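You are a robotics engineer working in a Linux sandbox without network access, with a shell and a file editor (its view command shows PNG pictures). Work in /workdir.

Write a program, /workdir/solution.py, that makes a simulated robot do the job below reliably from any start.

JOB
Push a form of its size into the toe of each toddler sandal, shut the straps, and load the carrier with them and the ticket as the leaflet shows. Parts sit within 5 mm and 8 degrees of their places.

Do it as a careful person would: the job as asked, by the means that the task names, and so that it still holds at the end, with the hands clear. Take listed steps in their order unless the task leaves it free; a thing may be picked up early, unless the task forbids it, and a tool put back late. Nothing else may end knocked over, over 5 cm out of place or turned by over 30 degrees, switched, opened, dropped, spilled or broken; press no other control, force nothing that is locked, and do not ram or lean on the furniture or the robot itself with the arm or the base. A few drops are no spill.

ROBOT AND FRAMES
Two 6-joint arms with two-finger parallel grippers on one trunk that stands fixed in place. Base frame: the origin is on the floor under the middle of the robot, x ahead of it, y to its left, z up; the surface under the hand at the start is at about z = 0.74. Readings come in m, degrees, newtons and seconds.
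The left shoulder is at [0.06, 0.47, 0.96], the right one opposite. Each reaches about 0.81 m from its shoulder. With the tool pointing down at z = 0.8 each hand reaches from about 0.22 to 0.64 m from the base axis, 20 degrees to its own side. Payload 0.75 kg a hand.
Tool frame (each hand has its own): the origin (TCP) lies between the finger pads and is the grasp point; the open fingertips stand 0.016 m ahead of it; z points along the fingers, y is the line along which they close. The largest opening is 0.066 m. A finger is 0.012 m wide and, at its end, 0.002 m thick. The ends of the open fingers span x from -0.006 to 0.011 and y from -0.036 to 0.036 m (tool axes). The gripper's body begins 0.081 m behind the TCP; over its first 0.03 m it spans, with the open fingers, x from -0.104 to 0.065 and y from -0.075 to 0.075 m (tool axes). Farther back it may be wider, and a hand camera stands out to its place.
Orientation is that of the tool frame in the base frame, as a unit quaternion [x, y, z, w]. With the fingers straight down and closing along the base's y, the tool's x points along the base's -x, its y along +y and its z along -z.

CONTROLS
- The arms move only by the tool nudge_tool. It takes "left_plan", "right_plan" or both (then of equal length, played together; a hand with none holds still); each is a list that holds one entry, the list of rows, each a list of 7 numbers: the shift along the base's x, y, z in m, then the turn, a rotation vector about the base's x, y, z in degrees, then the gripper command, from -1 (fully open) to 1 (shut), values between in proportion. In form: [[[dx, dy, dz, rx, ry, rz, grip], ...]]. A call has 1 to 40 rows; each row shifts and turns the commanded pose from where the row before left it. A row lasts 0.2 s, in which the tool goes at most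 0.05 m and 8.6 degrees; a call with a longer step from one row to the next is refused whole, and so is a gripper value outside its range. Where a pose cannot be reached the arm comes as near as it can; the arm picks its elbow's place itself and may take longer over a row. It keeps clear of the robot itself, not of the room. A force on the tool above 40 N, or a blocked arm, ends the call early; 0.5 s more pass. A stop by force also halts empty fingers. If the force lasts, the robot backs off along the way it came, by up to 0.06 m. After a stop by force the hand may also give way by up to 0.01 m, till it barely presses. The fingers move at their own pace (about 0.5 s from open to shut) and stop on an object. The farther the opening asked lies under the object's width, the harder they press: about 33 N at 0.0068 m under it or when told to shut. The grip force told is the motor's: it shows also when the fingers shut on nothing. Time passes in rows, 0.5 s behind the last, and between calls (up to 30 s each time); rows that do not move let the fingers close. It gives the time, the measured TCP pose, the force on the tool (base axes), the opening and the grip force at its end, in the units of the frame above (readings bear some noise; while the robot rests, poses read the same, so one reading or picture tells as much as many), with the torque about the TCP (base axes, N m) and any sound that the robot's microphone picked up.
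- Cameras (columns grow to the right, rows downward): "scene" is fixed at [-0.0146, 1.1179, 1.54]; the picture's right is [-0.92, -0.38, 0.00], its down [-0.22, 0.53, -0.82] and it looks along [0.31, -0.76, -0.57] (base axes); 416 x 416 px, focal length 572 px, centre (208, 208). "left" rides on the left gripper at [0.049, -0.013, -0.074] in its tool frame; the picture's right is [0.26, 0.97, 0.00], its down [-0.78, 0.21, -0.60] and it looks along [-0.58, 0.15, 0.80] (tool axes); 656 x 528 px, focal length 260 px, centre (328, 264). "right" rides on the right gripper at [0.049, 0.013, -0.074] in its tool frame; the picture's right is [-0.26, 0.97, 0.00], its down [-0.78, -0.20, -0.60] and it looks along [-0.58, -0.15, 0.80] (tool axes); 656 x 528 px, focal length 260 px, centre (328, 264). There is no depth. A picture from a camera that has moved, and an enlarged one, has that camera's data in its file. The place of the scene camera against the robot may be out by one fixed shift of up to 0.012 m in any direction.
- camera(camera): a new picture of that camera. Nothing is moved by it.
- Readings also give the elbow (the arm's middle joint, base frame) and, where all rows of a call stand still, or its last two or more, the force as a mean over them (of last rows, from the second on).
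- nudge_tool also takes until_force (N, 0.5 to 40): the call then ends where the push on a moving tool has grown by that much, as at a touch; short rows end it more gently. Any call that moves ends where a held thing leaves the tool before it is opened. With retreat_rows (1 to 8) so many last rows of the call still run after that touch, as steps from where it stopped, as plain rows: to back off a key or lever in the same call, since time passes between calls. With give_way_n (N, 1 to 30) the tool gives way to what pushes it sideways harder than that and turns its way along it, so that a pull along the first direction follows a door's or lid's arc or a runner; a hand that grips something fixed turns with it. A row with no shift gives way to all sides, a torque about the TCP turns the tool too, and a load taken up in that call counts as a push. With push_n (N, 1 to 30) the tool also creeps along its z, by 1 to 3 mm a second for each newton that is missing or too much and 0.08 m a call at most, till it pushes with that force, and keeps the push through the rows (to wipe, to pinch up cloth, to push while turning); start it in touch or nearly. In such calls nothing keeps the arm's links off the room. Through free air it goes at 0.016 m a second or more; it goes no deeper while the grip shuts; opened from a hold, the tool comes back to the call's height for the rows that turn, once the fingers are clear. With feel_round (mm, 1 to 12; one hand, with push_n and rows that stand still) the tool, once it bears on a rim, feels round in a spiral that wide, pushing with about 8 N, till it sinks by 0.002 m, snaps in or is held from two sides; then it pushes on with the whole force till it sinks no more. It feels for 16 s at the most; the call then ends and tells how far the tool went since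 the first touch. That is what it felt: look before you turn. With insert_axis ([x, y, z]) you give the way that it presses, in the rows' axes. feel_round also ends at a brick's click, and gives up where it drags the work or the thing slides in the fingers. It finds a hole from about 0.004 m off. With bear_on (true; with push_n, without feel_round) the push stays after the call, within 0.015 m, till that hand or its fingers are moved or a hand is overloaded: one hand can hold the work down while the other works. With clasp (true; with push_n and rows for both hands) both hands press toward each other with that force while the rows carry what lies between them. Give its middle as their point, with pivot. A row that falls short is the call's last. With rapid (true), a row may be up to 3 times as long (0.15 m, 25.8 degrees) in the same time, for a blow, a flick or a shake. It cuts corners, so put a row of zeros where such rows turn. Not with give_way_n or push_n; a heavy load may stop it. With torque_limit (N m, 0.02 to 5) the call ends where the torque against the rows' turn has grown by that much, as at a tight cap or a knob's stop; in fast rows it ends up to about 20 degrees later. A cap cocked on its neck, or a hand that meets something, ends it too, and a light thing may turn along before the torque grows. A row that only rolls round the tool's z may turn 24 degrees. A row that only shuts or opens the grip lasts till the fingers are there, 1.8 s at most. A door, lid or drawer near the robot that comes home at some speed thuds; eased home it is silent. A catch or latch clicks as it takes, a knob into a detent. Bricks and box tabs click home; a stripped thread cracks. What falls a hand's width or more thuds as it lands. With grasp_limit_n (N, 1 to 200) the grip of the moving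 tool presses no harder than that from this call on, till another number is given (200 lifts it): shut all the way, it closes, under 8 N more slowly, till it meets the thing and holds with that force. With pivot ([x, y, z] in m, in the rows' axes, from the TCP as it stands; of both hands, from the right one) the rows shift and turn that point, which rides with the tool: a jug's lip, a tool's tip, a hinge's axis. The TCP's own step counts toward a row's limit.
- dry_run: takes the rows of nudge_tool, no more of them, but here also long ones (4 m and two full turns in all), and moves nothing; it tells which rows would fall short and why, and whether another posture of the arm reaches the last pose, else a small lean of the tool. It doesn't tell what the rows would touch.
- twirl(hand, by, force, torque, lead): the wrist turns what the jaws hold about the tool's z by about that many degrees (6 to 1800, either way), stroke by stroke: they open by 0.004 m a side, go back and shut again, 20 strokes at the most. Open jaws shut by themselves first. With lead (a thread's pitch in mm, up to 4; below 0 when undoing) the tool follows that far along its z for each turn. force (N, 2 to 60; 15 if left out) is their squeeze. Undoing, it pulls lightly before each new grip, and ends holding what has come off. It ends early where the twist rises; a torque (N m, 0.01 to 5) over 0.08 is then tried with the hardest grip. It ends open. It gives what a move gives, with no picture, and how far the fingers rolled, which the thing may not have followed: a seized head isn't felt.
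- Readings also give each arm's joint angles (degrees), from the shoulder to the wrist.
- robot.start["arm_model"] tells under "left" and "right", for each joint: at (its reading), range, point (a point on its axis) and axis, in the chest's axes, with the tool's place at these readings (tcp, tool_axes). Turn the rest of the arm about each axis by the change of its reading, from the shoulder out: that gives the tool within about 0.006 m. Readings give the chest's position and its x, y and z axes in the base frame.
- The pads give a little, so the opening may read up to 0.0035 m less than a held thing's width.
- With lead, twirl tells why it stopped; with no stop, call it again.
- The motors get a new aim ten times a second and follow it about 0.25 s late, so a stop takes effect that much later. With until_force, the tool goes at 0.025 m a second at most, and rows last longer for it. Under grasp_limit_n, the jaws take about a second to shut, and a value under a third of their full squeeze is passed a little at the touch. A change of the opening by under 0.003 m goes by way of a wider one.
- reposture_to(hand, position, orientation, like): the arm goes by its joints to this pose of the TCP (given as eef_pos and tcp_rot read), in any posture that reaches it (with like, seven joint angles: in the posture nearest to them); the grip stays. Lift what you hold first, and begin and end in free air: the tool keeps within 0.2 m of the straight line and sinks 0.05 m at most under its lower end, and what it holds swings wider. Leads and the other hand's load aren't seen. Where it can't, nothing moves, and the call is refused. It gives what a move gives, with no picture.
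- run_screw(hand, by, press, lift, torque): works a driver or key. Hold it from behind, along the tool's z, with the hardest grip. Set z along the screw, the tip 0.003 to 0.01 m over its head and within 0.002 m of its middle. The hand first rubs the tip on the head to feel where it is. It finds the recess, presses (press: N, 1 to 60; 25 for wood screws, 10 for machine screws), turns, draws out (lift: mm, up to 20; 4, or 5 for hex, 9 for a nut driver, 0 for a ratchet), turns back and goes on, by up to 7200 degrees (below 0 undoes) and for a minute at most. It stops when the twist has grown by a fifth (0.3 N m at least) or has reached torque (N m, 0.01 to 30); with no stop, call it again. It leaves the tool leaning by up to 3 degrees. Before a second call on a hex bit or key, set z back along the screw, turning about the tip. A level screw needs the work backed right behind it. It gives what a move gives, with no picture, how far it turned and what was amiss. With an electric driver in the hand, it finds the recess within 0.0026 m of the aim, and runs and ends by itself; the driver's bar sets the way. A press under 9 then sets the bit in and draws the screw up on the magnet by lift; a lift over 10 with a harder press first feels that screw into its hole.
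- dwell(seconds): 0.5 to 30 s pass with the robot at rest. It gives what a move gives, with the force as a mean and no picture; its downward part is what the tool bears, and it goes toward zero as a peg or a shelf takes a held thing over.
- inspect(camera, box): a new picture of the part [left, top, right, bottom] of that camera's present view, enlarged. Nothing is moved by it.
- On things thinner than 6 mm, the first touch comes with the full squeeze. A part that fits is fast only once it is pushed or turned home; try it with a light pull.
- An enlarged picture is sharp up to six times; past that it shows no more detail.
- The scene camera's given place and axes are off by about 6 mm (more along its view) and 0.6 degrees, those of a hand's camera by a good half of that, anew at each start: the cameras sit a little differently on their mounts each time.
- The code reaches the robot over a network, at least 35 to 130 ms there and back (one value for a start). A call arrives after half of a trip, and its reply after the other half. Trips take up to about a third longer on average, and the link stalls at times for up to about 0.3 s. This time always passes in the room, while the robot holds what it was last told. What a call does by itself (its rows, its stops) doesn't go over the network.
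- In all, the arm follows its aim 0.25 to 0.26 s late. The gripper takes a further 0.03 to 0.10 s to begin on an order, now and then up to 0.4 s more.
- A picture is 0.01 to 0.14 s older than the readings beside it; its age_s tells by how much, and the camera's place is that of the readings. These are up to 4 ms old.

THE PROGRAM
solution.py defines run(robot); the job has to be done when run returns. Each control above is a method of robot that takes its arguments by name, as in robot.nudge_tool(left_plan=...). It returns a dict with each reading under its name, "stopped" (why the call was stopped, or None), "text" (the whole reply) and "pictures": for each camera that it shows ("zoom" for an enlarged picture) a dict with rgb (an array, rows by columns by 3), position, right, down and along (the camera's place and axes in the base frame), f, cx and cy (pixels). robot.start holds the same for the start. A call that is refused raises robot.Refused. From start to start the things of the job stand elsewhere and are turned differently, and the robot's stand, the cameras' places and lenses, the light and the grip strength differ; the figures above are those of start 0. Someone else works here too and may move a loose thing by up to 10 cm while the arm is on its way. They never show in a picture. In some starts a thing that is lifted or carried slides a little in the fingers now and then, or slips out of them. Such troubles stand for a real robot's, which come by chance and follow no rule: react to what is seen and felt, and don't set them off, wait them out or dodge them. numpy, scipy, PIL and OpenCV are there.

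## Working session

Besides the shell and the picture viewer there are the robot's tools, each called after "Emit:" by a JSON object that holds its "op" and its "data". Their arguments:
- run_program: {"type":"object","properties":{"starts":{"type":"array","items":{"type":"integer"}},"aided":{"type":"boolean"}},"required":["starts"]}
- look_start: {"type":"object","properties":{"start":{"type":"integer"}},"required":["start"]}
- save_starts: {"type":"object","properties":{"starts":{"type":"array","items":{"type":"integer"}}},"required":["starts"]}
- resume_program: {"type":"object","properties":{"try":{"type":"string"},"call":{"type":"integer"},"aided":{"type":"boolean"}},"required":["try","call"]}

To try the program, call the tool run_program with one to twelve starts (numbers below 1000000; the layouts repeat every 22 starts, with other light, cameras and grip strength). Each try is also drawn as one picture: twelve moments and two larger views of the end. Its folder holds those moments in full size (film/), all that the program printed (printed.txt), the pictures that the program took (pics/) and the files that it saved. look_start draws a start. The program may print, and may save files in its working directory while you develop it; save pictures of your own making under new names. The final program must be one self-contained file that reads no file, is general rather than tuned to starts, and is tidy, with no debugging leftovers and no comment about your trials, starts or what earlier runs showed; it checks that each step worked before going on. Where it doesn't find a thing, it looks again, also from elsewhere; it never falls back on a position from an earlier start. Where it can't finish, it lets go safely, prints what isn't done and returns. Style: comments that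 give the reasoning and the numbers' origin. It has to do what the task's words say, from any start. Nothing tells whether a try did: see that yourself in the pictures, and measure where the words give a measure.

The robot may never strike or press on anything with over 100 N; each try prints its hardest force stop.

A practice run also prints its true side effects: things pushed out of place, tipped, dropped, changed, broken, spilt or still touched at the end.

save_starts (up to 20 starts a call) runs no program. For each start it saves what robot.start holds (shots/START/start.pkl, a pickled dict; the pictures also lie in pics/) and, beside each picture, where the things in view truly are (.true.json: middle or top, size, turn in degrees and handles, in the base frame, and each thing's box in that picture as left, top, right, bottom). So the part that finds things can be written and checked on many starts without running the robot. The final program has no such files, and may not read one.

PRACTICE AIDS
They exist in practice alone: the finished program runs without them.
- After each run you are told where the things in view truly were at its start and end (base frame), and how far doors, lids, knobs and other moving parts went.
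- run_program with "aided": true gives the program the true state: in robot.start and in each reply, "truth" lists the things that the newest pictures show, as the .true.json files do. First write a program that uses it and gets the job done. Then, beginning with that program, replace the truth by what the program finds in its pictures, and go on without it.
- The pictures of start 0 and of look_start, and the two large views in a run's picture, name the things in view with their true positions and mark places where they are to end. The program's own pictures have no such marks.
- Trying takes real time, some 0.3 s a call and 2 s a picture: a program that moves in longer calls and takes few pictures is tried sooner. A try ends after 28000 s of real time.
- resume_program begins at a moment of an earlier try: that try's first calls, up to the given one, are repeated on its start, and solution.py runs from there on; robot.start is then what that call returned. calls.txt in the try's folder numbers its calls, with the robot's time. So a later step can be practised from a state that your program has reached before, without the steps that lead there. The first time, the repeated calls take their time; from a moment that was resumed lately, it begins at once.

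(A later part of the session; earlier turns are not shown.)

```bash
cd /workdir && export OMP_NUM_THREADS=1 && cat dev/ft.py && python3 dev/ft.py 057 058 | cut -c1-200 && cat src/p6_things.py
```

```text
# ft.py RUN... : true form pose in each loaded sandal over time; prints changes after the strap step began
import sys,pickle,numpy as np,re
for run in sys.argv[1:]:
    L=pickle.load(open(f'/workdir/runs/{run}/log.pkl','rb'))['log']
    steps=[(int(m[1]),m[2]) for l in open(f'/workdir/runs/{run}/trace.txt') if (m:=re.search(r'CHECKPOINT (\d+) (.*)',l))]
    last={}; print('==',run)
    for i,l in enumerate(L):
        tr=l['truth'] or []
        for S in [t for t in tr if t['name'].endswith('toddler sandal')]:
            sc=1 if 'pink' in S['name'] else .895
            for F in [t for t in tr if 'toe form' in t['name'] and np.linalg.norm(np.subtract(t['centre'],S['centre']))<.06]:
                a=np.radians(S['yaw']+90); d=np.subtract(F['centre'],S['centre'])*1e3
                p=np.array([d[0]*np.cos(a)+d[1]*np.sin(a)-7*sc-40*sc,-d[0]*np.sin(a)+d[1]*np.cos(a),(F['yaw']-S['yaw']+180)%360-180])
                key=('24' if sc==1 else '21')+(' L' if 'left' in S['name'] else ' R')
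                step=[s for n,s in steps if n<l['n']][-1]
                if key in last and 'push the form home in the sandal '+key not in step and abs(last[key][0][0])<5 and np.any(np.abs(p-last[key][0])>(2,2,2.5)):
                    print(key,last[key][0].round(),'->',p.round(),'calls',last[key][1],l['n'],'|',step)
                last[key]=p,l['n']
    print('end',{k:tuple(int(x) for x in v[0].round()) for k,v in last.items()})


# ---------------------------------------------------------------- room to move

TIP_EDGE = mm((-4, 0, 16), (8, 0, 16))


class Solid:
    """A union of convex parts, kept as their face planes."""

    def __init__(self, parts=()):
        self.corners, self.faces = np.vstack([np.zeros((0, 3)), *parts]), []
        for part in parts:
            planes = ConvexHull(part).equations
            alike = np.triu(planes[:, :3] @ planes[:, :3].T > 0.997, 1).any(axis=0)
            self.faces.append(planes[~alike].astype(np.float32))

    def joined(self, other, pose):
        both = Solid()
        both.corners = np.vstack([self.corners, apply(pose, other.corners)])
        both.faces = self.faces + [(planes @ inv(pose)).astype(np.float32) for planes in other.faces]
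        return both

    def lowest(self, poses):
        poses = np.asarray(poses)
        return (poses[..., 2, :3] @ self.corners.T).min(axis=-1) + poses[..., 2, 3]

    def room(self, poses, beads, enough=0.03):
        """At each pose, the distance to the nearest of the beads (x, y, z, radius), up to `enough`."""
        shape, poses = np.shape(poses)[:-2], np.reshape(poses, (-1, 4, 4))
        room = np.full(len(poses), enough)
        low, high = self.corners.min(axis=0) - enough, self.corners.max(axis=0) + enough
        for first in range(0, len(poses), 50):
            some = poses[first:first + 50]
            local = ((beads[:, :3] - some[:, None, :3, 3]) @ some[:, :3, :3]).astype(np.float32)
            which, bead = np.nonzero(np.all((local > low) & (local < high), axis=-1))
            points = np.vstack([local[which, bead].T, np.ones(len(bead), np.float32)])
            distances = np.min([(planes @ points).max(axis=0) for planes in self.faces], axis=0)
            np.minimum.at(room, first + which, distances - beads[bead, 3])
        return room.reshape(shape)


@functools.lru_cache(None)
def hand_solid(opening_mm):
    fingers = finger_parts(opening_mm * MM)
    return Solid([piece for finger in fingers for piece in (finger[:8], finger[4:])] + HAND_BODY)


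def hand(opening):
    return hand_solid(round(opening / MM))


BODY = Solid(HAND_BODY)


def beads(line, radius, step):
    """Balls (x, y, z, radius) strung along a polyline."""
    points = resample(np.asarray(line, float), step, closed=False)
    return np.c_[points, np.full(len(points), radius)]


def ring(half_x, half_y, z):
    return [(x * half_x, y * half_y, z) for x, y in [(1, 1), (-1, 1), (-1, -1), (1, -1), (1, 1)]]


def tips_at(point, R):
    """The tool's pose with the lower corner of the fingertips' edge at the point; near upright, its middle."""
    share = np.clip(0.5 - 3 * R[2, 0], 0, 1)
    return frame(point - R @ (TIP_EDGE[0] + share * (TIP_EDGE[1] - TIP_EDGE[0])), R)


def leaning(lean, turned):
    """The tips swung toward +x by `lean`, with the hand's camera facing +x or, if `turned`, -x."""
    return pointing(np.pi, -lean) if turned else pointing(0, lean)


def awkwardness(lean, turned):
    """A hand is best tilted some 20 degrees with its camera underneath: the long bracket is then out of the way."""
    return abs((-lean if turned else lean) - 20 * DEG) / (40 * DEG)


# ---------------------------------------------------------------- things

class Thing:
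    """Something on the table: its outline, beads that fill it for clearances, and the holds it offers.

    A hold is a tool pose in the thing's frame. `colours` tests for the thing and for its background.
    `pale` and `deep` are points that look whitish and that do not; they tell its two ends apart.
    """
    name, pose, parts, own_beads, colours, pale, deep = "", None, (), None, None, None, None
    holds, hold_costs = None, None
    play = np.r_[3 * MM, 1 * MM, 3 * MM, 0.06, 0.15, 0.1]       # how it may shift and turn between the pads (tool axes)
    freedom = ON_TABLE      # how it may be off in the last look before it is taken
    rest = 0.0      # the height of its origin above what it stands on
    stances = [np.eye(4)]       # the ways in which it may stand
    haul_cost = 1   # of carrying it a metre to a stop
    reaches = 9, 6, 4, 2        # how far (mm) its edges are sought in the rounds of a fit
    found = 0.85    # a score of identify(); things score above 1, and patches of like colour mostly under 0.75
    beyond = 0.0    # how far it may stand past the leaflet's foot; the spare forms lie back there

    def offer(self, holds):
        """Of these (hold, cost), keep those in which the hand's body is well off the table."""
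        self.holds, self.hold_costs = map(np.array, zip(*(entry for entry in holds if BODY.lowest(entry[0]) > 8 * MM)))

    @property
    def beads(self):
        return np.c_[apply(self.pose, self.own_beads[:, :3]), self.own_beads[:, 3]]

    @property
    def outlines(self):
        """Sets of convex parts whose silhouettes show, each with the tests for the colours inside and outside."""
        return [(self.parts, self.colours)]

    @property
    def bulk(self):
        return self.parts

    @property
    def placed(self):
        return [apply(self.pose, part) for part in self.bulk]

    @property
    def middle(self):
        corners = np.vstack(self.parts)
        return (corners.min(axis=0) + corners.max(axis=0)) / 2

    @property
    def radius(self):
        return np.linalg.norm(np.vstack(self.bulk) - self.middle, axis=1).max()

    def solid(self):
        return Solid(self.bulk)

    def squeeze(self, hold):
        return self.grip_force

    def tire_of(self, hold):
        """A hold is only needed again if it has failed, so the next try should lean toward another."""
        self.hold_costs = self.hold_costs + 0.7 * np.all(self.holds == hold, axis=(1, 2))

    def colours_in(self, views, points):
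        return np.vstack([view.colours_at(apply(self.pose, points)) for view in views])

    def evidence(self, views):
        """What speaks for this pose besides the silhouette."""
        if self.pale is None:
            return 0
        pale, deep = (self.colours_in(views, points).min(axis=1) for points in (self.pale, self.deep))
        return 0.4 * (pale.mean() - deep.mean()) if len(pale) and len(deep) else 0

    def at(self, pose):
        moved = copy.copy(self)
        moved.pose = pose
        return moved


WALL_PINCHES = [(2.62, 15), (1.7, 33)]     # places along COLLAR, and the angle at which the wall lies between the pads


class Sandal(Thing):
    approach_opening, grip_force, held_opening = 0.026, 200, (0.002, 0.009)
    play = np.r_[2 * MM, 1 * MM, 2 * MM, 0.02, 0.04, 0.06]

    def __init__(self, size, foot, pose=None):
        self.size, self.foot, self.pose, self.scale = size, foot, pose, SCALE[size]
        self.name = f"sandal {size} {'L' if foot > 0 else 'R'}"
        self.parts, self.strap = sandal_parts(size, foot), STRAP_OPEN
        # On the carrier, the open strap of a right sandal leans on the left one.
        self.strap_rest, self.strap_stop = (STRAP_OPEN, 125 * DEG) if foot > 0 else (92 * DEG, 96 * DEG)
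        self.form = None                            # the form in it, with its pose in the sandal's frame
        self.stuffed = self.latched = False         # whether its form is known to be home, and its strap to have caught
        self.colours = SANDAL_COLOUR[size], is_ground
        collar = COLLAR(np.linspace(-3, 3, 25))
        seam = at_height(collar * (1.113, 0.98, 1) + (4.1, 0, 0), 16.6)
        arch = rounded(0, 180, 25, 3.65, 2.2)
        lines = [beads(collar, 3, 4), beads([collar[0], seam[0]], 3, 3), beads([collar[-1], seam[-1]], 3, 3),
                 beads((2 * collar + seam) / 3, 1.5, 7), beads((collar + 2 * seam) / 3, 1.5, 7),
                 beads([(-80, 0, 36), (-92, 0, 43)], 6, 5),                                     # pull tab
                 *[beads([(0, y, 19), (18, y, 19)], 2.5, 4) for y in (-35, 35)],                # hinge and catch
                 beads(np.c_[np.full(25, VAMP_EDGE + 1), arch * (34, 37.5) + (0, 13.6)], 1.7, 3)]
        self.pale = collar * self.scale * MM
        self.deep = np.vstack([box((-40, -20, 0), (-12, 12), [FOOTBED]), box((62, 68), (-12, 0, 12), [32])]) * self.scale * MM
        sole, toe = self.parts[:2]
        self.piping = [(self.pale[k:k + 3, None] + 3 * self.scale * MM * BALL).reshape(-1, 3) for k in range(0, 24, 2)]
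        self.piping += strips(toe.reshape(-1, 13, 3), 2)
        self.body_beads = np.vstack([np.vstack(lines) * self.scale * MM,
                                     np.c_[np.vstack([sole[30:90], toe[:-13:2]]), np.zeros(132)]])
        # One finger inside the heel wall and one outside, 16 mm down from its edge: a thin wall between
        # flat pads can take the full squeeze, and neither strap nor toe is covered.
        # The pads' middle is 2 mm toward the camera. With the camera behind the heel, it sees more of the sandal.
        holds = []
        for (place, heading), side, lean, turned in itertools.product(WALL_PINCHES, (1, -1), np.arange(-50, 51, 10) * DEG, (0, 1)):
            pinched = frame(COLLAR(-side * place) * self.scale * MM - mm(0, 0, 8), rot(2, side * heading * DEG) @ leaning(lean, turned))
            holds.append((pinched @ frame(mm(-2, 0, -7)), awkwardness(lean, turned) + 1.5 * (place < 2) + 2 * turned))
        self.offer(holds)

    @property
    def own_beads(self):
        line = strap_points(self.size, self.foot, self.strap, np.vstack([STRAP_LINE, STRAP_TAB]))
        return np.vstack([self.body_beads] + [beads(line + mm(x * self.scale, 0, 0), 1.5 * MM, 4 * MM) for x in (-9.5, 0, 9.5)])

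    @property
    def form_home(self):
        return self.pose @ frame(mm(FORM_HOME, 0, FOOTBED) * self.scale)

    @property
    def form_errors(self):
        """How far its form is short of home, off its axis, and turned."""
        x, y, _ = self.form.pose[:3, 3]
        return FORM_HOME * self.scale * MM - x, abs(y), abs(yaw_of(self.form.pose))

    @property
    def outlines(self):
        """The yellow pair's cream piping hardly shows against the table, but well against the inside."""
        return super().outlines + [(self.piping, (is_pale, is_deep))] * (self.size == 21)

    @property
    def bulk(self):
        return self.parts + strap_parts(self.size, self.foot, self.strap)

    def strap_angle(self, views):
        """How far the strap is open, to about 6 degrees. In red light it is bright, but for a stripe along its outside."""
        line = resample(STRAP_LINE[2:], 3, closed=False)

        def score(angle):
            middle = strap_points(self.size, self.foot, angle, line)
            outward = np.cross(np.gradient(middle, axis=0), (self.foot, 0, 0))
            total = 0
            for view in views:
                outside = np.sum((apply(inv(self.pose), view.pose[:3, 3]) - middle) * outward, axis=1) > 0
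                across = np.array([(-8.5, 8.5, -13.5, 0 if facing else 13.5) for facing in outside]) * self.scale * MM
                pixels = view.project(apply(self.pose, middle[:, None] + across[..., None] * (1, 0, 0)))
                seen = lookup(view.fingers, pixels.reshape(-1, 2)).reshape(-1, 4).max(axis=1) == 0
                total += np.nansum(sample(view.image, pixels)[seen, :, 0].clip(0.4, 0.8) @ (1, 1, -1, -1))
            return total

        return max(np.arange(0, self.strap_stop + DEG, 2 * DEG), key=score)


class Form(Thing):
    colours, haul_cost = (is_black, is_not_black), 12
    freedom = ON_TABLE + (0, 0, 2 * MM, 0, 0, 0)        # its holds leave no room for the 2 mm by which the hand's height may be off

    def __init__(self, size, pose=None):
        self.size, self.pose, self.scale, self.name = size, pose, SCALE[size], f"form {size}"
        shell = form_shell(size)
        self.parts, self.width = strips(shell, 2), 0.0516 * self.scale
        self.solid = Solid([shell.reshape(-1, 3)])
        self.rim = resample(np.r_[shell[:, 0], shell[::-1, -1]], 2 * MM, closed=False)
        self.approach_opening = self.width + 0.013
        self.held_opening = 0.7 * self.width, self.width + 0.002
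        self.pale = box((-34, -31, -28), (-3, 0, 3), [33]) * self.scale * MM        # the size label
        self.deep = box((22, 26, 30), (-4, 0, 4), [14]) * self.scale * MM
        arches = [beads(shell[-3] + share * (shell[-1] - shell[-3]), 0, 2.5 * MM) for share in (0.6, 0.75, 0.88, 1)]
        self.own_beads = np.vstack([np.c_[self.solid.corners, np.zeros(len(self.solid.corners))], *arches])
        # Across the widest place. On the table the tips end just above the rim, on walls that slope by 27 degrees;
        # friction alone keeps the form in, and only if the hand leans so that the pads' corners bite.
        # Propped up, it lets them reach past the rim, which is a firm hold.
        leans = [(2, lean, max(30 - abs(lean), 0) / 8) for lean in range(-45, 46, 5) if abs(lean) >= 15]
        leans += [(-4.5, lean, 0) for lean in range(-45, 21, 5)]
        self.offer((tips_at(mm(-4 * self.scale, 0, z), leaning(lean * DEG, turned)), awkwardness(lean * DEG, turned) + doubt)
                   for z, lean, doubt in leans for turned in (0, 1) if awkwardness(lean * DEG, turned) < 1.05)

    @property
    def outlines(self):
        return [(self.parts, (is_glossy_black, is_not_black))] + Label(self.size).outlines

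    def allow_for_falls(self):
        """It stands on its rim, but after a fall it may also rest on its open rear or on its back."""
        turns = [frame(R=rot(1, -angle * DEG)) for angle in (0, 64, 195)]
        self.stances = [raised(turn, -self.solid.lowest(turn)) for turn in turns]

    @staticmethod
    def is_firm(hold):
        return apply(hold, TIP_EDGE)[:, 2].min() < 0

    def squeeze(self, hold):
        """On the sloping walls, a hard squeeze would shoot the form out of the fingers."""
        return 15 if self.is_firm(hold) else 8


class Label(Thing):
    """The size label on a form's lip, in the form's frame. It is all that shows well of a form in the toe."""
    name, colours, reaches = "label", (is_pale, is_glossy_black), (2, 1, 0.7)

    def __init__(self, size):
        self.parts = [FORM_LABEL * SCALE[size] * MM]


class Ticket(Thing):
    """The origin is at the middle of the lower edge, x square to the card. Both faces are printed alike."""
    name, approach_opening, grip_force, held_opening = "ticket", FULL_OPENING, 12, (0.038, 0.056)
    parts, rest = [box((-1, 1), (-27, 27), (0, 75)) * MM], 0.0075      # in its stand
    own_beads = np.vstack([beads([(0, -26, z), (0, 26, z)], 1, 6) for z in np.linspace(1, 74, 12)]) * MM
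    found, beyond = 0.6, 0.2        # from afar its white print pales the orange; but nothing else has that colour

    def __init__(self, pose=None):
        self.pose, self.colours = pose, (is_orange, is_not_orange)
        # By the side edges: only so can the hand lie back toward its shoulder, which the far stand needs.
        # Where it has to come at a skew, it reaches as far past the middle as the farther edge lies.
        # At a skew of 25 degrees, the squeeze turns the card out of the fingers.
        self.offer((frame(mm(0, 0, z), pointing((face + skew) * DEG, lean * DEG)) @ frame(mm(0, 0, max(27 * np.sin(abs(skew) * DEG) - 3, 0))),
                    (skew / 10) ** 2 + abs(lean - 40) / 40 + (z - 62) / 10)
                   for face in (0, 180) for skew in range(-15, 16, 5) for lean in range(10, 71, 5) for z in (62, 69))
        self.over_sandals = self.holds[:, 2, 2] < -np.cos(47 * DEG)     # the holds that keep the hand above a loaded carrier

    def evidence(self, views):
        """Blue shows round its foot: the stand, or the carrier."""
        colours = self.colours_in(views, box((-20, 20), (-35, 35), [0]) * MM)
        return 0.5 * is_plate(colours).mean() - 0.1 if len(colours) else 0


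class Stand(Thing):
    name, approach_opening, grip_force, held_opening = "ticket stand", 0.02, 200, (-0.001, 0.004)
    colours = is_plate, is_table
    parts = [box((-25, 25), (-40, 40), (0, 8)) * MM, box((-9, 9), (-32, 32), (0, 24)) * MM]
    own_beads = np.vstack([beads(ring(25, 40, 8), 0, 7), beads(ring(9, 32, 24), 0, 7)]) * MM

    def __init__(self):
        # The block is too low for a far reach, so it is slid along by the ticket in it, pinched from either edge.
        self.offer((tips_at(mm(0, -end * 12, z), pointing(end * np.pi / 2, lean * DEG)), abs(lean - 40) / 40 + z / 50)
                   for end in (1, -1) for z in (48, 58, 66) for lean in range(30, 71, 5))


SLOT_DEPTH = 0.016      # of the ticket's stand and of its holder


class Holder(Thing):
    """The white block on the carrier that takes the ticket; the origin is at the bottom of its slot."""
    name, colours, parts = "ticket holder", (is_grey, is_plate), [box((-9, 9), (-32, 32), (0, 16)) * MM]


class Carrier(Thing):
    name, colours = "carrier", (is_plate, is_bare)
    # Where the sandals' origins and the ticket's lower edge belong, measured in calibrated close-ups.
    pockets = {(24, 1): frame(mm(-12, 157.5, 7)), (24, -1): frame(mm(-12, 45.5, 7)),
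               (21, 1): frame(mm(-20.2, -58, 7)), (21, -1): frame(mm(-20.2, -158.5, 7))}
    slot = frame(mm(90.1, -108.1, 12))
    parts = [np.vstack([at_height(plate_outline()[0][::2], z) for z in (0, PLATE_TOP)]), apply(slot, Holder.parts[0])]
    own_beads = np.vstack([beads(ring(108, 210, 12), 0, 7), beads(ring(9, 32, 16) + slot[:3, 3] / MM, 0, 5)]) * MM

    @property
    def holder_beads(self):
        return self.beads[self.own_beads[:, 2] > PLATE_TOP + MM]

    def place_of(self, sandal):
        return self.pose @ self.pockets[sandal.size, sandal.foot]


# ---------------------------------------------------------------- finding things

class Patch:
    """What a view shows round a point, redrawn as a map on the level plane through it."""

    def __init__(self, view, centre, cells, cell, hiding):
        self.eye, self.level, self.cell = view.pose[:3, 3], centre[2], cell
        self.size, self.corner = np.array([cells, cells]), centre[:2] - cells * cell / 2
        x, y = np.meshgrid(*(self.corner[:, None] + (np.arange(cells) + 0.5) * cell))
        pixels = view.project(np.dstack([x, y, np.full_like(x, self.level)]))
        self.seen = lookup(view.fingers, pixels.reshape(-1, 2)).reshape(cells, cells) + covered(self, hiding) == 0
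        self.colours = np.nan_to_num(sample(view.image, pixels))

    def project(self, points):
        rays = points - self.eye
        return (self.eye[:2] + rays[:, :2] * (self.level - self.eye[2]) / np.minimum(rays[:, 2:], -0.01) - self.corner) / self.cell


def search(views, guesses, slack, hiding=()):
    """Slide the silhouette of each guess (a thing at a pose; all about one place) over the views, by up to `slack`.

    Returns each guess's best (score, thing), the best first. A silhouette that is full of the thing's
    colour in all views, with none of it round about, scores 1.
    """
    first = guesses[0]
    cell, centre = first.radius / 30, apply(first.pose, first.middle)
    border = int(slack / cell) + 1
    patches = [Patch(view, centre, 90 + 2 * border, cell, hiding) for view in views]
    maps = [[(test(patch.colours) & patch.seen).astype(np.float32) for test in first.colours] for patch in patches]
    found = []
    for thing in guesses:
        scores, shown, parts = 0, 0, thing.placed
        for patch, (own, ground) in zip(patches, maps):
            inside = covered(patch, parts)[border:-border, border:-border].astype(np.float32)
            around = cv2.dilate(inside, np.ones((11, 11), np.uint8)) - inside
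            inside, around = inside / max(inside.sum(), 1), around / max(around.sum(), 1)
            scores += cv2.matchTemplate(own - ground / 2, inside, cv2.TM_CCORR) - cv2.matchTemplate(own, around, cv2.TM_CCORR)
            shown += np.sum(inside * patch.seen[border:-border, border:-border])
        _, score, _, at = cv2.minMaxLoc(scores / max(shown, 0.4))
        thing = thing.at(shifted(thing.pose, np.r_[np.subtract(at, border) * cell, 0]))
        found.append((score + thing.evidence(views), thing))
    return sorted(found, key=lambda entry: -entry[0])


def shown(view, thing):
    """The share of the thing that is in the picture and not behind the fingers."""
    return np.mean(lookup(view.fingers, view.project(thing.beads[:, :3])) == 0)


def best_views(views, thing):
    """Those of the views that show most of the thing, the fullest and nearest first."""
    return sorted((view for view in views if shown(view, thing) > 0.5), key=lambda view: gap(view.pose, thing.pose)[0] - shown(view, thing))


def blobs(view, thing):
    """Where on the table there are patches of the thing's colour that are about as large as it."""
    mask = (thing.colours[0](cv2.GaussianBlur(view.image, (0, 0), 1)) & (view.fingers == 0)).astype(np.uint8)
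    _, _, stats, centres = cv2.connectedComponentsWithStats(cv2.morphologyEx(mask, cv2.MORPH_CLOSE, np.ones((5, 5), np.uint8)))
    radius = thing.radius
    for area, place in zip(stats[1:, cv2.CC_STAT_AREA], view.on_plane(centres[1:], TABLE + thing.rest + thing.middle[2])):
        span = radius * view.focal / apply(inv(view.pose), place)[2]
        around = view.colours_at(at_height(place[:2] + (radius + 0.02) * rounded(0, 345, 24, 2), TABLE))
        # Only within the arms' reach, and not on the floor or on the robot's own platform.
        if (0.15 < area / span ** 2 < 5 and 0.2 < place[0] < 0.85 and abs(place[1]) < 0.7
                and np.sum(is_table(around) | is_plate(around)) > len(around) / 4):
            yield place[:2]


def refine(views, thing, freedom=ON_TABLE, about=None, hiding=()):
    """Fit the thing to the views, and score the fit by area and edges: (score, thing)."""
    pose, share, _ = fit_outline(views, thing, thing.reaches, freedom, about, hiding)
    return search(views, [thing.at(pose)], 0, hiding)[0][0] + share / 2, thing.at(pose)


def identify(views, kinds, pose, turns=24):
    """Which of the kinds stands with its middle near the pose's origin, and how: the best few (score, thing)."""
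    guesses = [thing.at(pose @ frame(R=rot(2, 2 * np.pi * k / turns)) @ shifted(stance, -apply(stance, thing.middle) * (1, 1, 0)))
               for thing in kinds for stance in thing.stances for k in range(turns)]
    distinct = []
    for score, thing in search(views, guesses, 0.03):
        if score > 0.3 and all(thing.name != other.name or gap(thing.pose, other.pose)[1] > 40 * DEG for other in distinct):
            distinct.append(thing)
    return [refine(views, thing) for thing in distinct[:2 + 2 * len(kinds[0].stances)]]Traceback (most recent call last):
  File "/workdir/dev/ft.py", line 4, in <module>
    L=pickle.load(open(f'/workdir/runs/{run}/log.pkl','rb'))['log']
                  ~~~~^^^^^^^^^^^^^^^^^^^^^^^^^^^^^^^^^^^^^
FileNotFoundError: [Errno 2] No such file or directory: '/workdir/runs/057/log.pkl'
```

```bash
cd /workdir && export OMP_NUM_THREADS=1 && ls runs | tail -22 && python3 dev/ft.py $(ls runs | grep -E '^05[78]') | cut -c1-200; cat dev/e12.py; cat dev/devlib.py | head -80
```

```text
056_start3
056_start4
056_start9
057_start0
057_start12
057_start19
057_start20
057_start3
057_start4
058_start112
058_start115
058_start116
058_start117
058_start118
058_start125
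058_start127
058_start128
058_start130
058_start131
059_start128
060_start128
x11
== 057_start0
21 L [ 1. -1.  2.] -> [-0. -4.  3.] calls 391 404 | shut the strap of the sandal 21 L
end {'24 L': (0, -3, 4), '24 R': (-1, 1, 0), '21 L': (0, -2, 3), '21 R': (-1, 4, -3)}
== 057_start12
24 R [-1. -1.  1.] -> [-1.  1.  0.] calls 298 309 | shut the strap of the sandal 24 R
24 L [ 0. -2.  3.] -> [-2. -3.  0.] calls 643 654 | put the ticket into its holder
end {'24 L': (-3, -2, 1), '24 R': (-2, 1, -1), '21 L': (1, -2, 0), '21 R': (1, 2, 1)}
== 057_start19
21 L [-0. -2.  3.] -> [-0. -6.  5.] calls 464 477 | shut the strap of the sandal 21 L
end {'24 L': (0, -2, 2), '24 R': (-1, 1, -3), '21 L': (0, -6, 5), '21 R': (0, 3, -2)}
== 057_start20
end {'24 L': (-1, 0, 1), '24 R': (0, 2, 3), '21 L': (-1, 0, 3), '21 R': (1, 3, 3)}
== 057_start3
21 L [ 1.  1. -4.] -> [-8.  2. -6.] calls 522 531 | shut the strap of the sandal 21 L
end {'24 L': (-2, -2, -3), '24 R': (-1, 1, 2), '21 L': (-7, 4, -5), '21 R': (0, 4, -2)}
== 057_start4
21 L [-0.  1.  0.] -> [-0. -1.  1.] calls 449 458 | shut the strap of the sandal 21 L
end {'24 L': (-1, 0, -3), '24 R': (0, 2, -2), '21 L': (-1, -1, 2), '21 R': (1, 3, 3)}
== 058_start112
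21 L [0. 2. 0.] -> [-0. -3. -3.] calls 382 392 | shut the strap of the sandal 21 L
21 R [ 0.  2. -3.] -> [ 1.  5. -4.] calls 487 497 | shut the strap of the sandal 21 R
end {'24 L': (1, -3, 2), '24 R': (0, 2, -1), '21 L': (-1, -3, -3), '21 R': (1, 5, -4)}
== 058_start115
24 L [-0. -3.  4.] -> [-0. -7.  3.] calls 259 266 | seat the sandal 24 L
24 R [-1. -1.  2.] -> [0. 1. 1.] calls 355 366 | shut the strap of the sandal 24 R
end {'24 L': (-1, -6, 3), '24 R': (-1, 1, 0), '21 L': (0, -1, -3), '21 R': (0, 1, 3)}
== 058_start116
21 R [ 1.  2. -3.] -> [ 0.  5. -5.] calls 508 517 | shut the strap of the sandal 21 R
end {'24 L': (0, -3, 2), '24 R': (0, 4, 0), '21 L': (0, -3, 1), '21 R': (0, 5, -5)}
== 058_start117
24 R [ 0. -0. -1.] -> [-0.  4. -1.] calls 230 240 | shut the strap of the sandal 24 R
21 R [ 0. -1.  2.] -> [-0.  2.  1.] calls 477 486 | shut the strap of the sandal 21 R
end {'24 L': (1, -4, 3), '24 R': (0, 4, -1), '21 L': (0, -2, 0), '21 R': (0, 2, 1)}
== 058_start118
end {'24 L': (0, -2, 3), '24 R': (0, 3, -3), '21 L': (-1, -1, 2), '21 R': (1, 4, -3)}
== 058_start125
end {'24 L': (1, -4, 4), '24 R': (-1, 1, 1), '21 L': (0, 0, -1), '21 R': (0, 0, 3)}
== 058_start127
end {'24 L': (0, -2, 5), '24 R': (0, 0, 1), '21 L': (0, -2, 1), '21 R': (1, 4, 0)}
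== 058_start128
24 L [ 0. -2.  5.] -> [-1. -6.  4.] calls 162 173 | shut the strap of the sandal 24 L
end {'24 L': (-1, -5, 5), '24 R': (-1, 2, -3), '21 L': (-1, -1, 2), '21 R': (0, 3, -2)}
== 058_start130
24 R [-0. -1.  0.] -> [-1.  2. -1.] calls 282 291 | shut the strap of the sandal 24 R
21 R [ 1. -1.  3.] -> [-0.  3.  2.] calls 504 513 | shut the strap of the sandal 21 R
end {'24 L': (-1, -1, 2), '24 R': (-1, 2, 0), '21 L': (0, -1, 2), '21 R': (0, 2, 2)}
== 058_start131
end {'24 L': (0, -2, 2), '24 R': (0, 6, -1), '21 L': (0, 1, -2), '21 R': (0, 1, -1)}
RESUME=None
MOST_TRIES=5
def run(robot):
    robot=Counting(robot); t=time.process_time(); j=None
    try:
        if RESUME:
            j,_=restore(robot,*RESUME)
        else:
            j=Job(robot)
            j.begin()
            for th in j.things: note(th.name,ps(th.pose))
        j.work()
        j.finish()
    except Exception as e: print('FAILED',repr(e)); note(traceback.format_exc())
    finally: print('calls',robot.n,'pics',len(LOG),'cpu %.0f'%(time.process_time()-t)); save(errors=[a.errors for a in j.arms],carrier=j.carrier.pose)


import pickle,os,time,traceback,sys
np.set_printoptions(precision=4,suppress=True,linewidth=160)
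LOG=[]; LAGS=[]; OUT=[]; ROBOT=[None]
def ps(T): return 'None' if T is None else '(%.1f %.1f %.1f | y%.1f p%.1f r%.1f)'%(*(T[:3,3]*1e3),*Rotation.from_matrix(T[:3,:3]).as_euler('ZYX',degrees=True))
def pos(x,y,z): return np.array([x,y,z])*MM
def note(*a):
    if ROBOT[0]: OUT.append('%4d/%3d '%(ROBOT[0].n,len(LOG)-1)+' '.join(map(str,a)))
def callers(k,n=2,skip=('traced','<listcomp>','<genexpr>','look','look_round','vinit')):
    f=sys._getframe(k); out=[]
    while f and len(out)<n:
        if f.f_code.co_name not in skip: out.append(f.f_code.co_name)
        f=f.f_back
    return '<'.join(out)
_vinit=View.__init__
def vinit(self,arm,picture,wide):
    _vinit(self,arm,picture,wide)
    if getattr(arm.robot,'counting',0):
        pic=dict(picture); pic['rgb']=cv2.imencode('.png',picture['rgb'])[1]
        self.log=dict(tag=callers(2),n=arm.robot.n,arm=arm.name,pic=pic,joints=self.joints,opening=arm.opening,pose=self.pose,errors=arm.errors.copy(),mount=arm.mount,shoulder=arm.shoulder,truth=arm.robot.truth,wide=wide,white=np.median(arm.whites,axis=0)); LOG.append(self.log)
View.__init__=vinit
_fit=fit_outline
def fit_outline(views,thing,reaches,freedom=ON_TABLE,about=None,hiding=()):
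    pose=thing.pose; r=_fit(views,thing,reaches,freedom,about,hiding); c=callers(2)
    if ROBOT[0] and not c.startswith('identify') and 'refine' not in callers(2,1,()):
        note('   fit',c,thing.name,'d',ps(inv(pose)@r[0]),'share %.2f len %.2f'%r[1:])
        for v in views: v.log.setdefault('ov',[]).extend(apply(r[0],p) for p in thing.parts); v.log.setdefault('fits',[]).append((thing.name,pose,r,hiding,freedom,about,len(LOG)-1,c))
    return r
_refine=refine; _last=[]
def refine(views,thing,freedom=ON_TABLE,about=None,hiding=()):
    r=_refine(views,thing,freedom,about,hiding); _last.append((r[0],r[1].pose,hiding)); return r
_sight=Job.sight
def sight(self,thing,views,freedom=ON_TABLE):
    p0=thing.pose; _last.clear()
    try: return _sight(self,thing,views,freedom)
    finally:
        if ROBOT[0] and _last:
            sc,p,hiding=max(_last,key=lambda e:e[0]); c=callers(2,1); note('   sight',c,thing.name,'d',ps(inv(p0)@p),'score',*['%.2f'%e[0] for e in _last])
            for v in views: v.log.setdefault('ov',[]).extend(apply(p,q) for q in thing.parts); v.log.setdefault('fits',[]).append((thing.name,p0,(p,sc,0),hiding,freedom,None,len(LOG)-1,c))
Job.sight=sight
def save(**kw):
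    pickle.dump(dict(log=LOG,lags=LAGS,**kw),open('log.pkl','wb')); open('trace.txt','w').write('\n'.join(OUT)+'\n')
class Counting:
    counting=1
    def __init__(s,robot,n=0): s.__dict__.update(r=robot,n=n,start=robot.start,Refused=robot.Refused,truth=None); ROBOT[0]=s
    def __getattr__(s,k):
        if k.startswith('__'): raise AttributeError(k)
        f=getattr(s.r,k)
        def g(*a,**kw):
            s.n+=1; r=f(*a,**kw)
            if r.get('pictures'): s.truth=r.get('truth')
            for l in r['text'].split('\n'):
                if 'heard' in l or 'out of reach' in l: note('   SOUND',l[:180])
            if r.get('stopped'): note('   STOP',r['stopped'])
            return r
        return g
def brief(x):
    if isinstance(x,(Thing,Arm)): return x.name
    if isinstance(x,np.ndarray): return ps(x) if x.shape==(4,4) else str((x*1e3).round()) if x.size<4 else '..'
    if isinstance(x,(float,np.floating)): return '%.4f'%x
    if isinstance(x,(list,tuple)): return '[%s]'%','.join(map(brief,x)) if len(x)<5 else '..'
    return str(x)[:20]
def trace(cls,name,result=False):
    f=getattr(cls,name)
    def traced(self,*a,**kw):
        if not result: note(name,*map(brief,a))
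        r=f(self,*a,**kw)
        if result: note(' ',name,brief(a[0]) if a else '','->',brief(r))
        return r
    traced.__name__=name; setattr(cls,name,traced)
for _n in 'survey seat insert_form push_form shove straighten shut_strap load_ticket clear move_stand slot_in draw_carrier pick put_down push_carrier recover'.split(): trace(Job,_n)
_sf=Job.sight_form
def sight_form(self,s,form):
    try: return _sf(self,s,form)
    finally:
        if len(_last)>2:
            sc,p,hiding=max(_last[2:],key=lambda e:e[0]); T=[t for t in self.robot.truth or [] if 'toe form' in t['name'] and np.linalg.norm(np.subtract(t['centre'],s.pose[:3,3]))<.08]
            S=[t for t in self.robot.truth or [] if t['name'].endswith('toddler sandal') and np.linalg.norm(np.subtract(t['centre'],s.pose[:3,3]))<.05]
            tr=''
```

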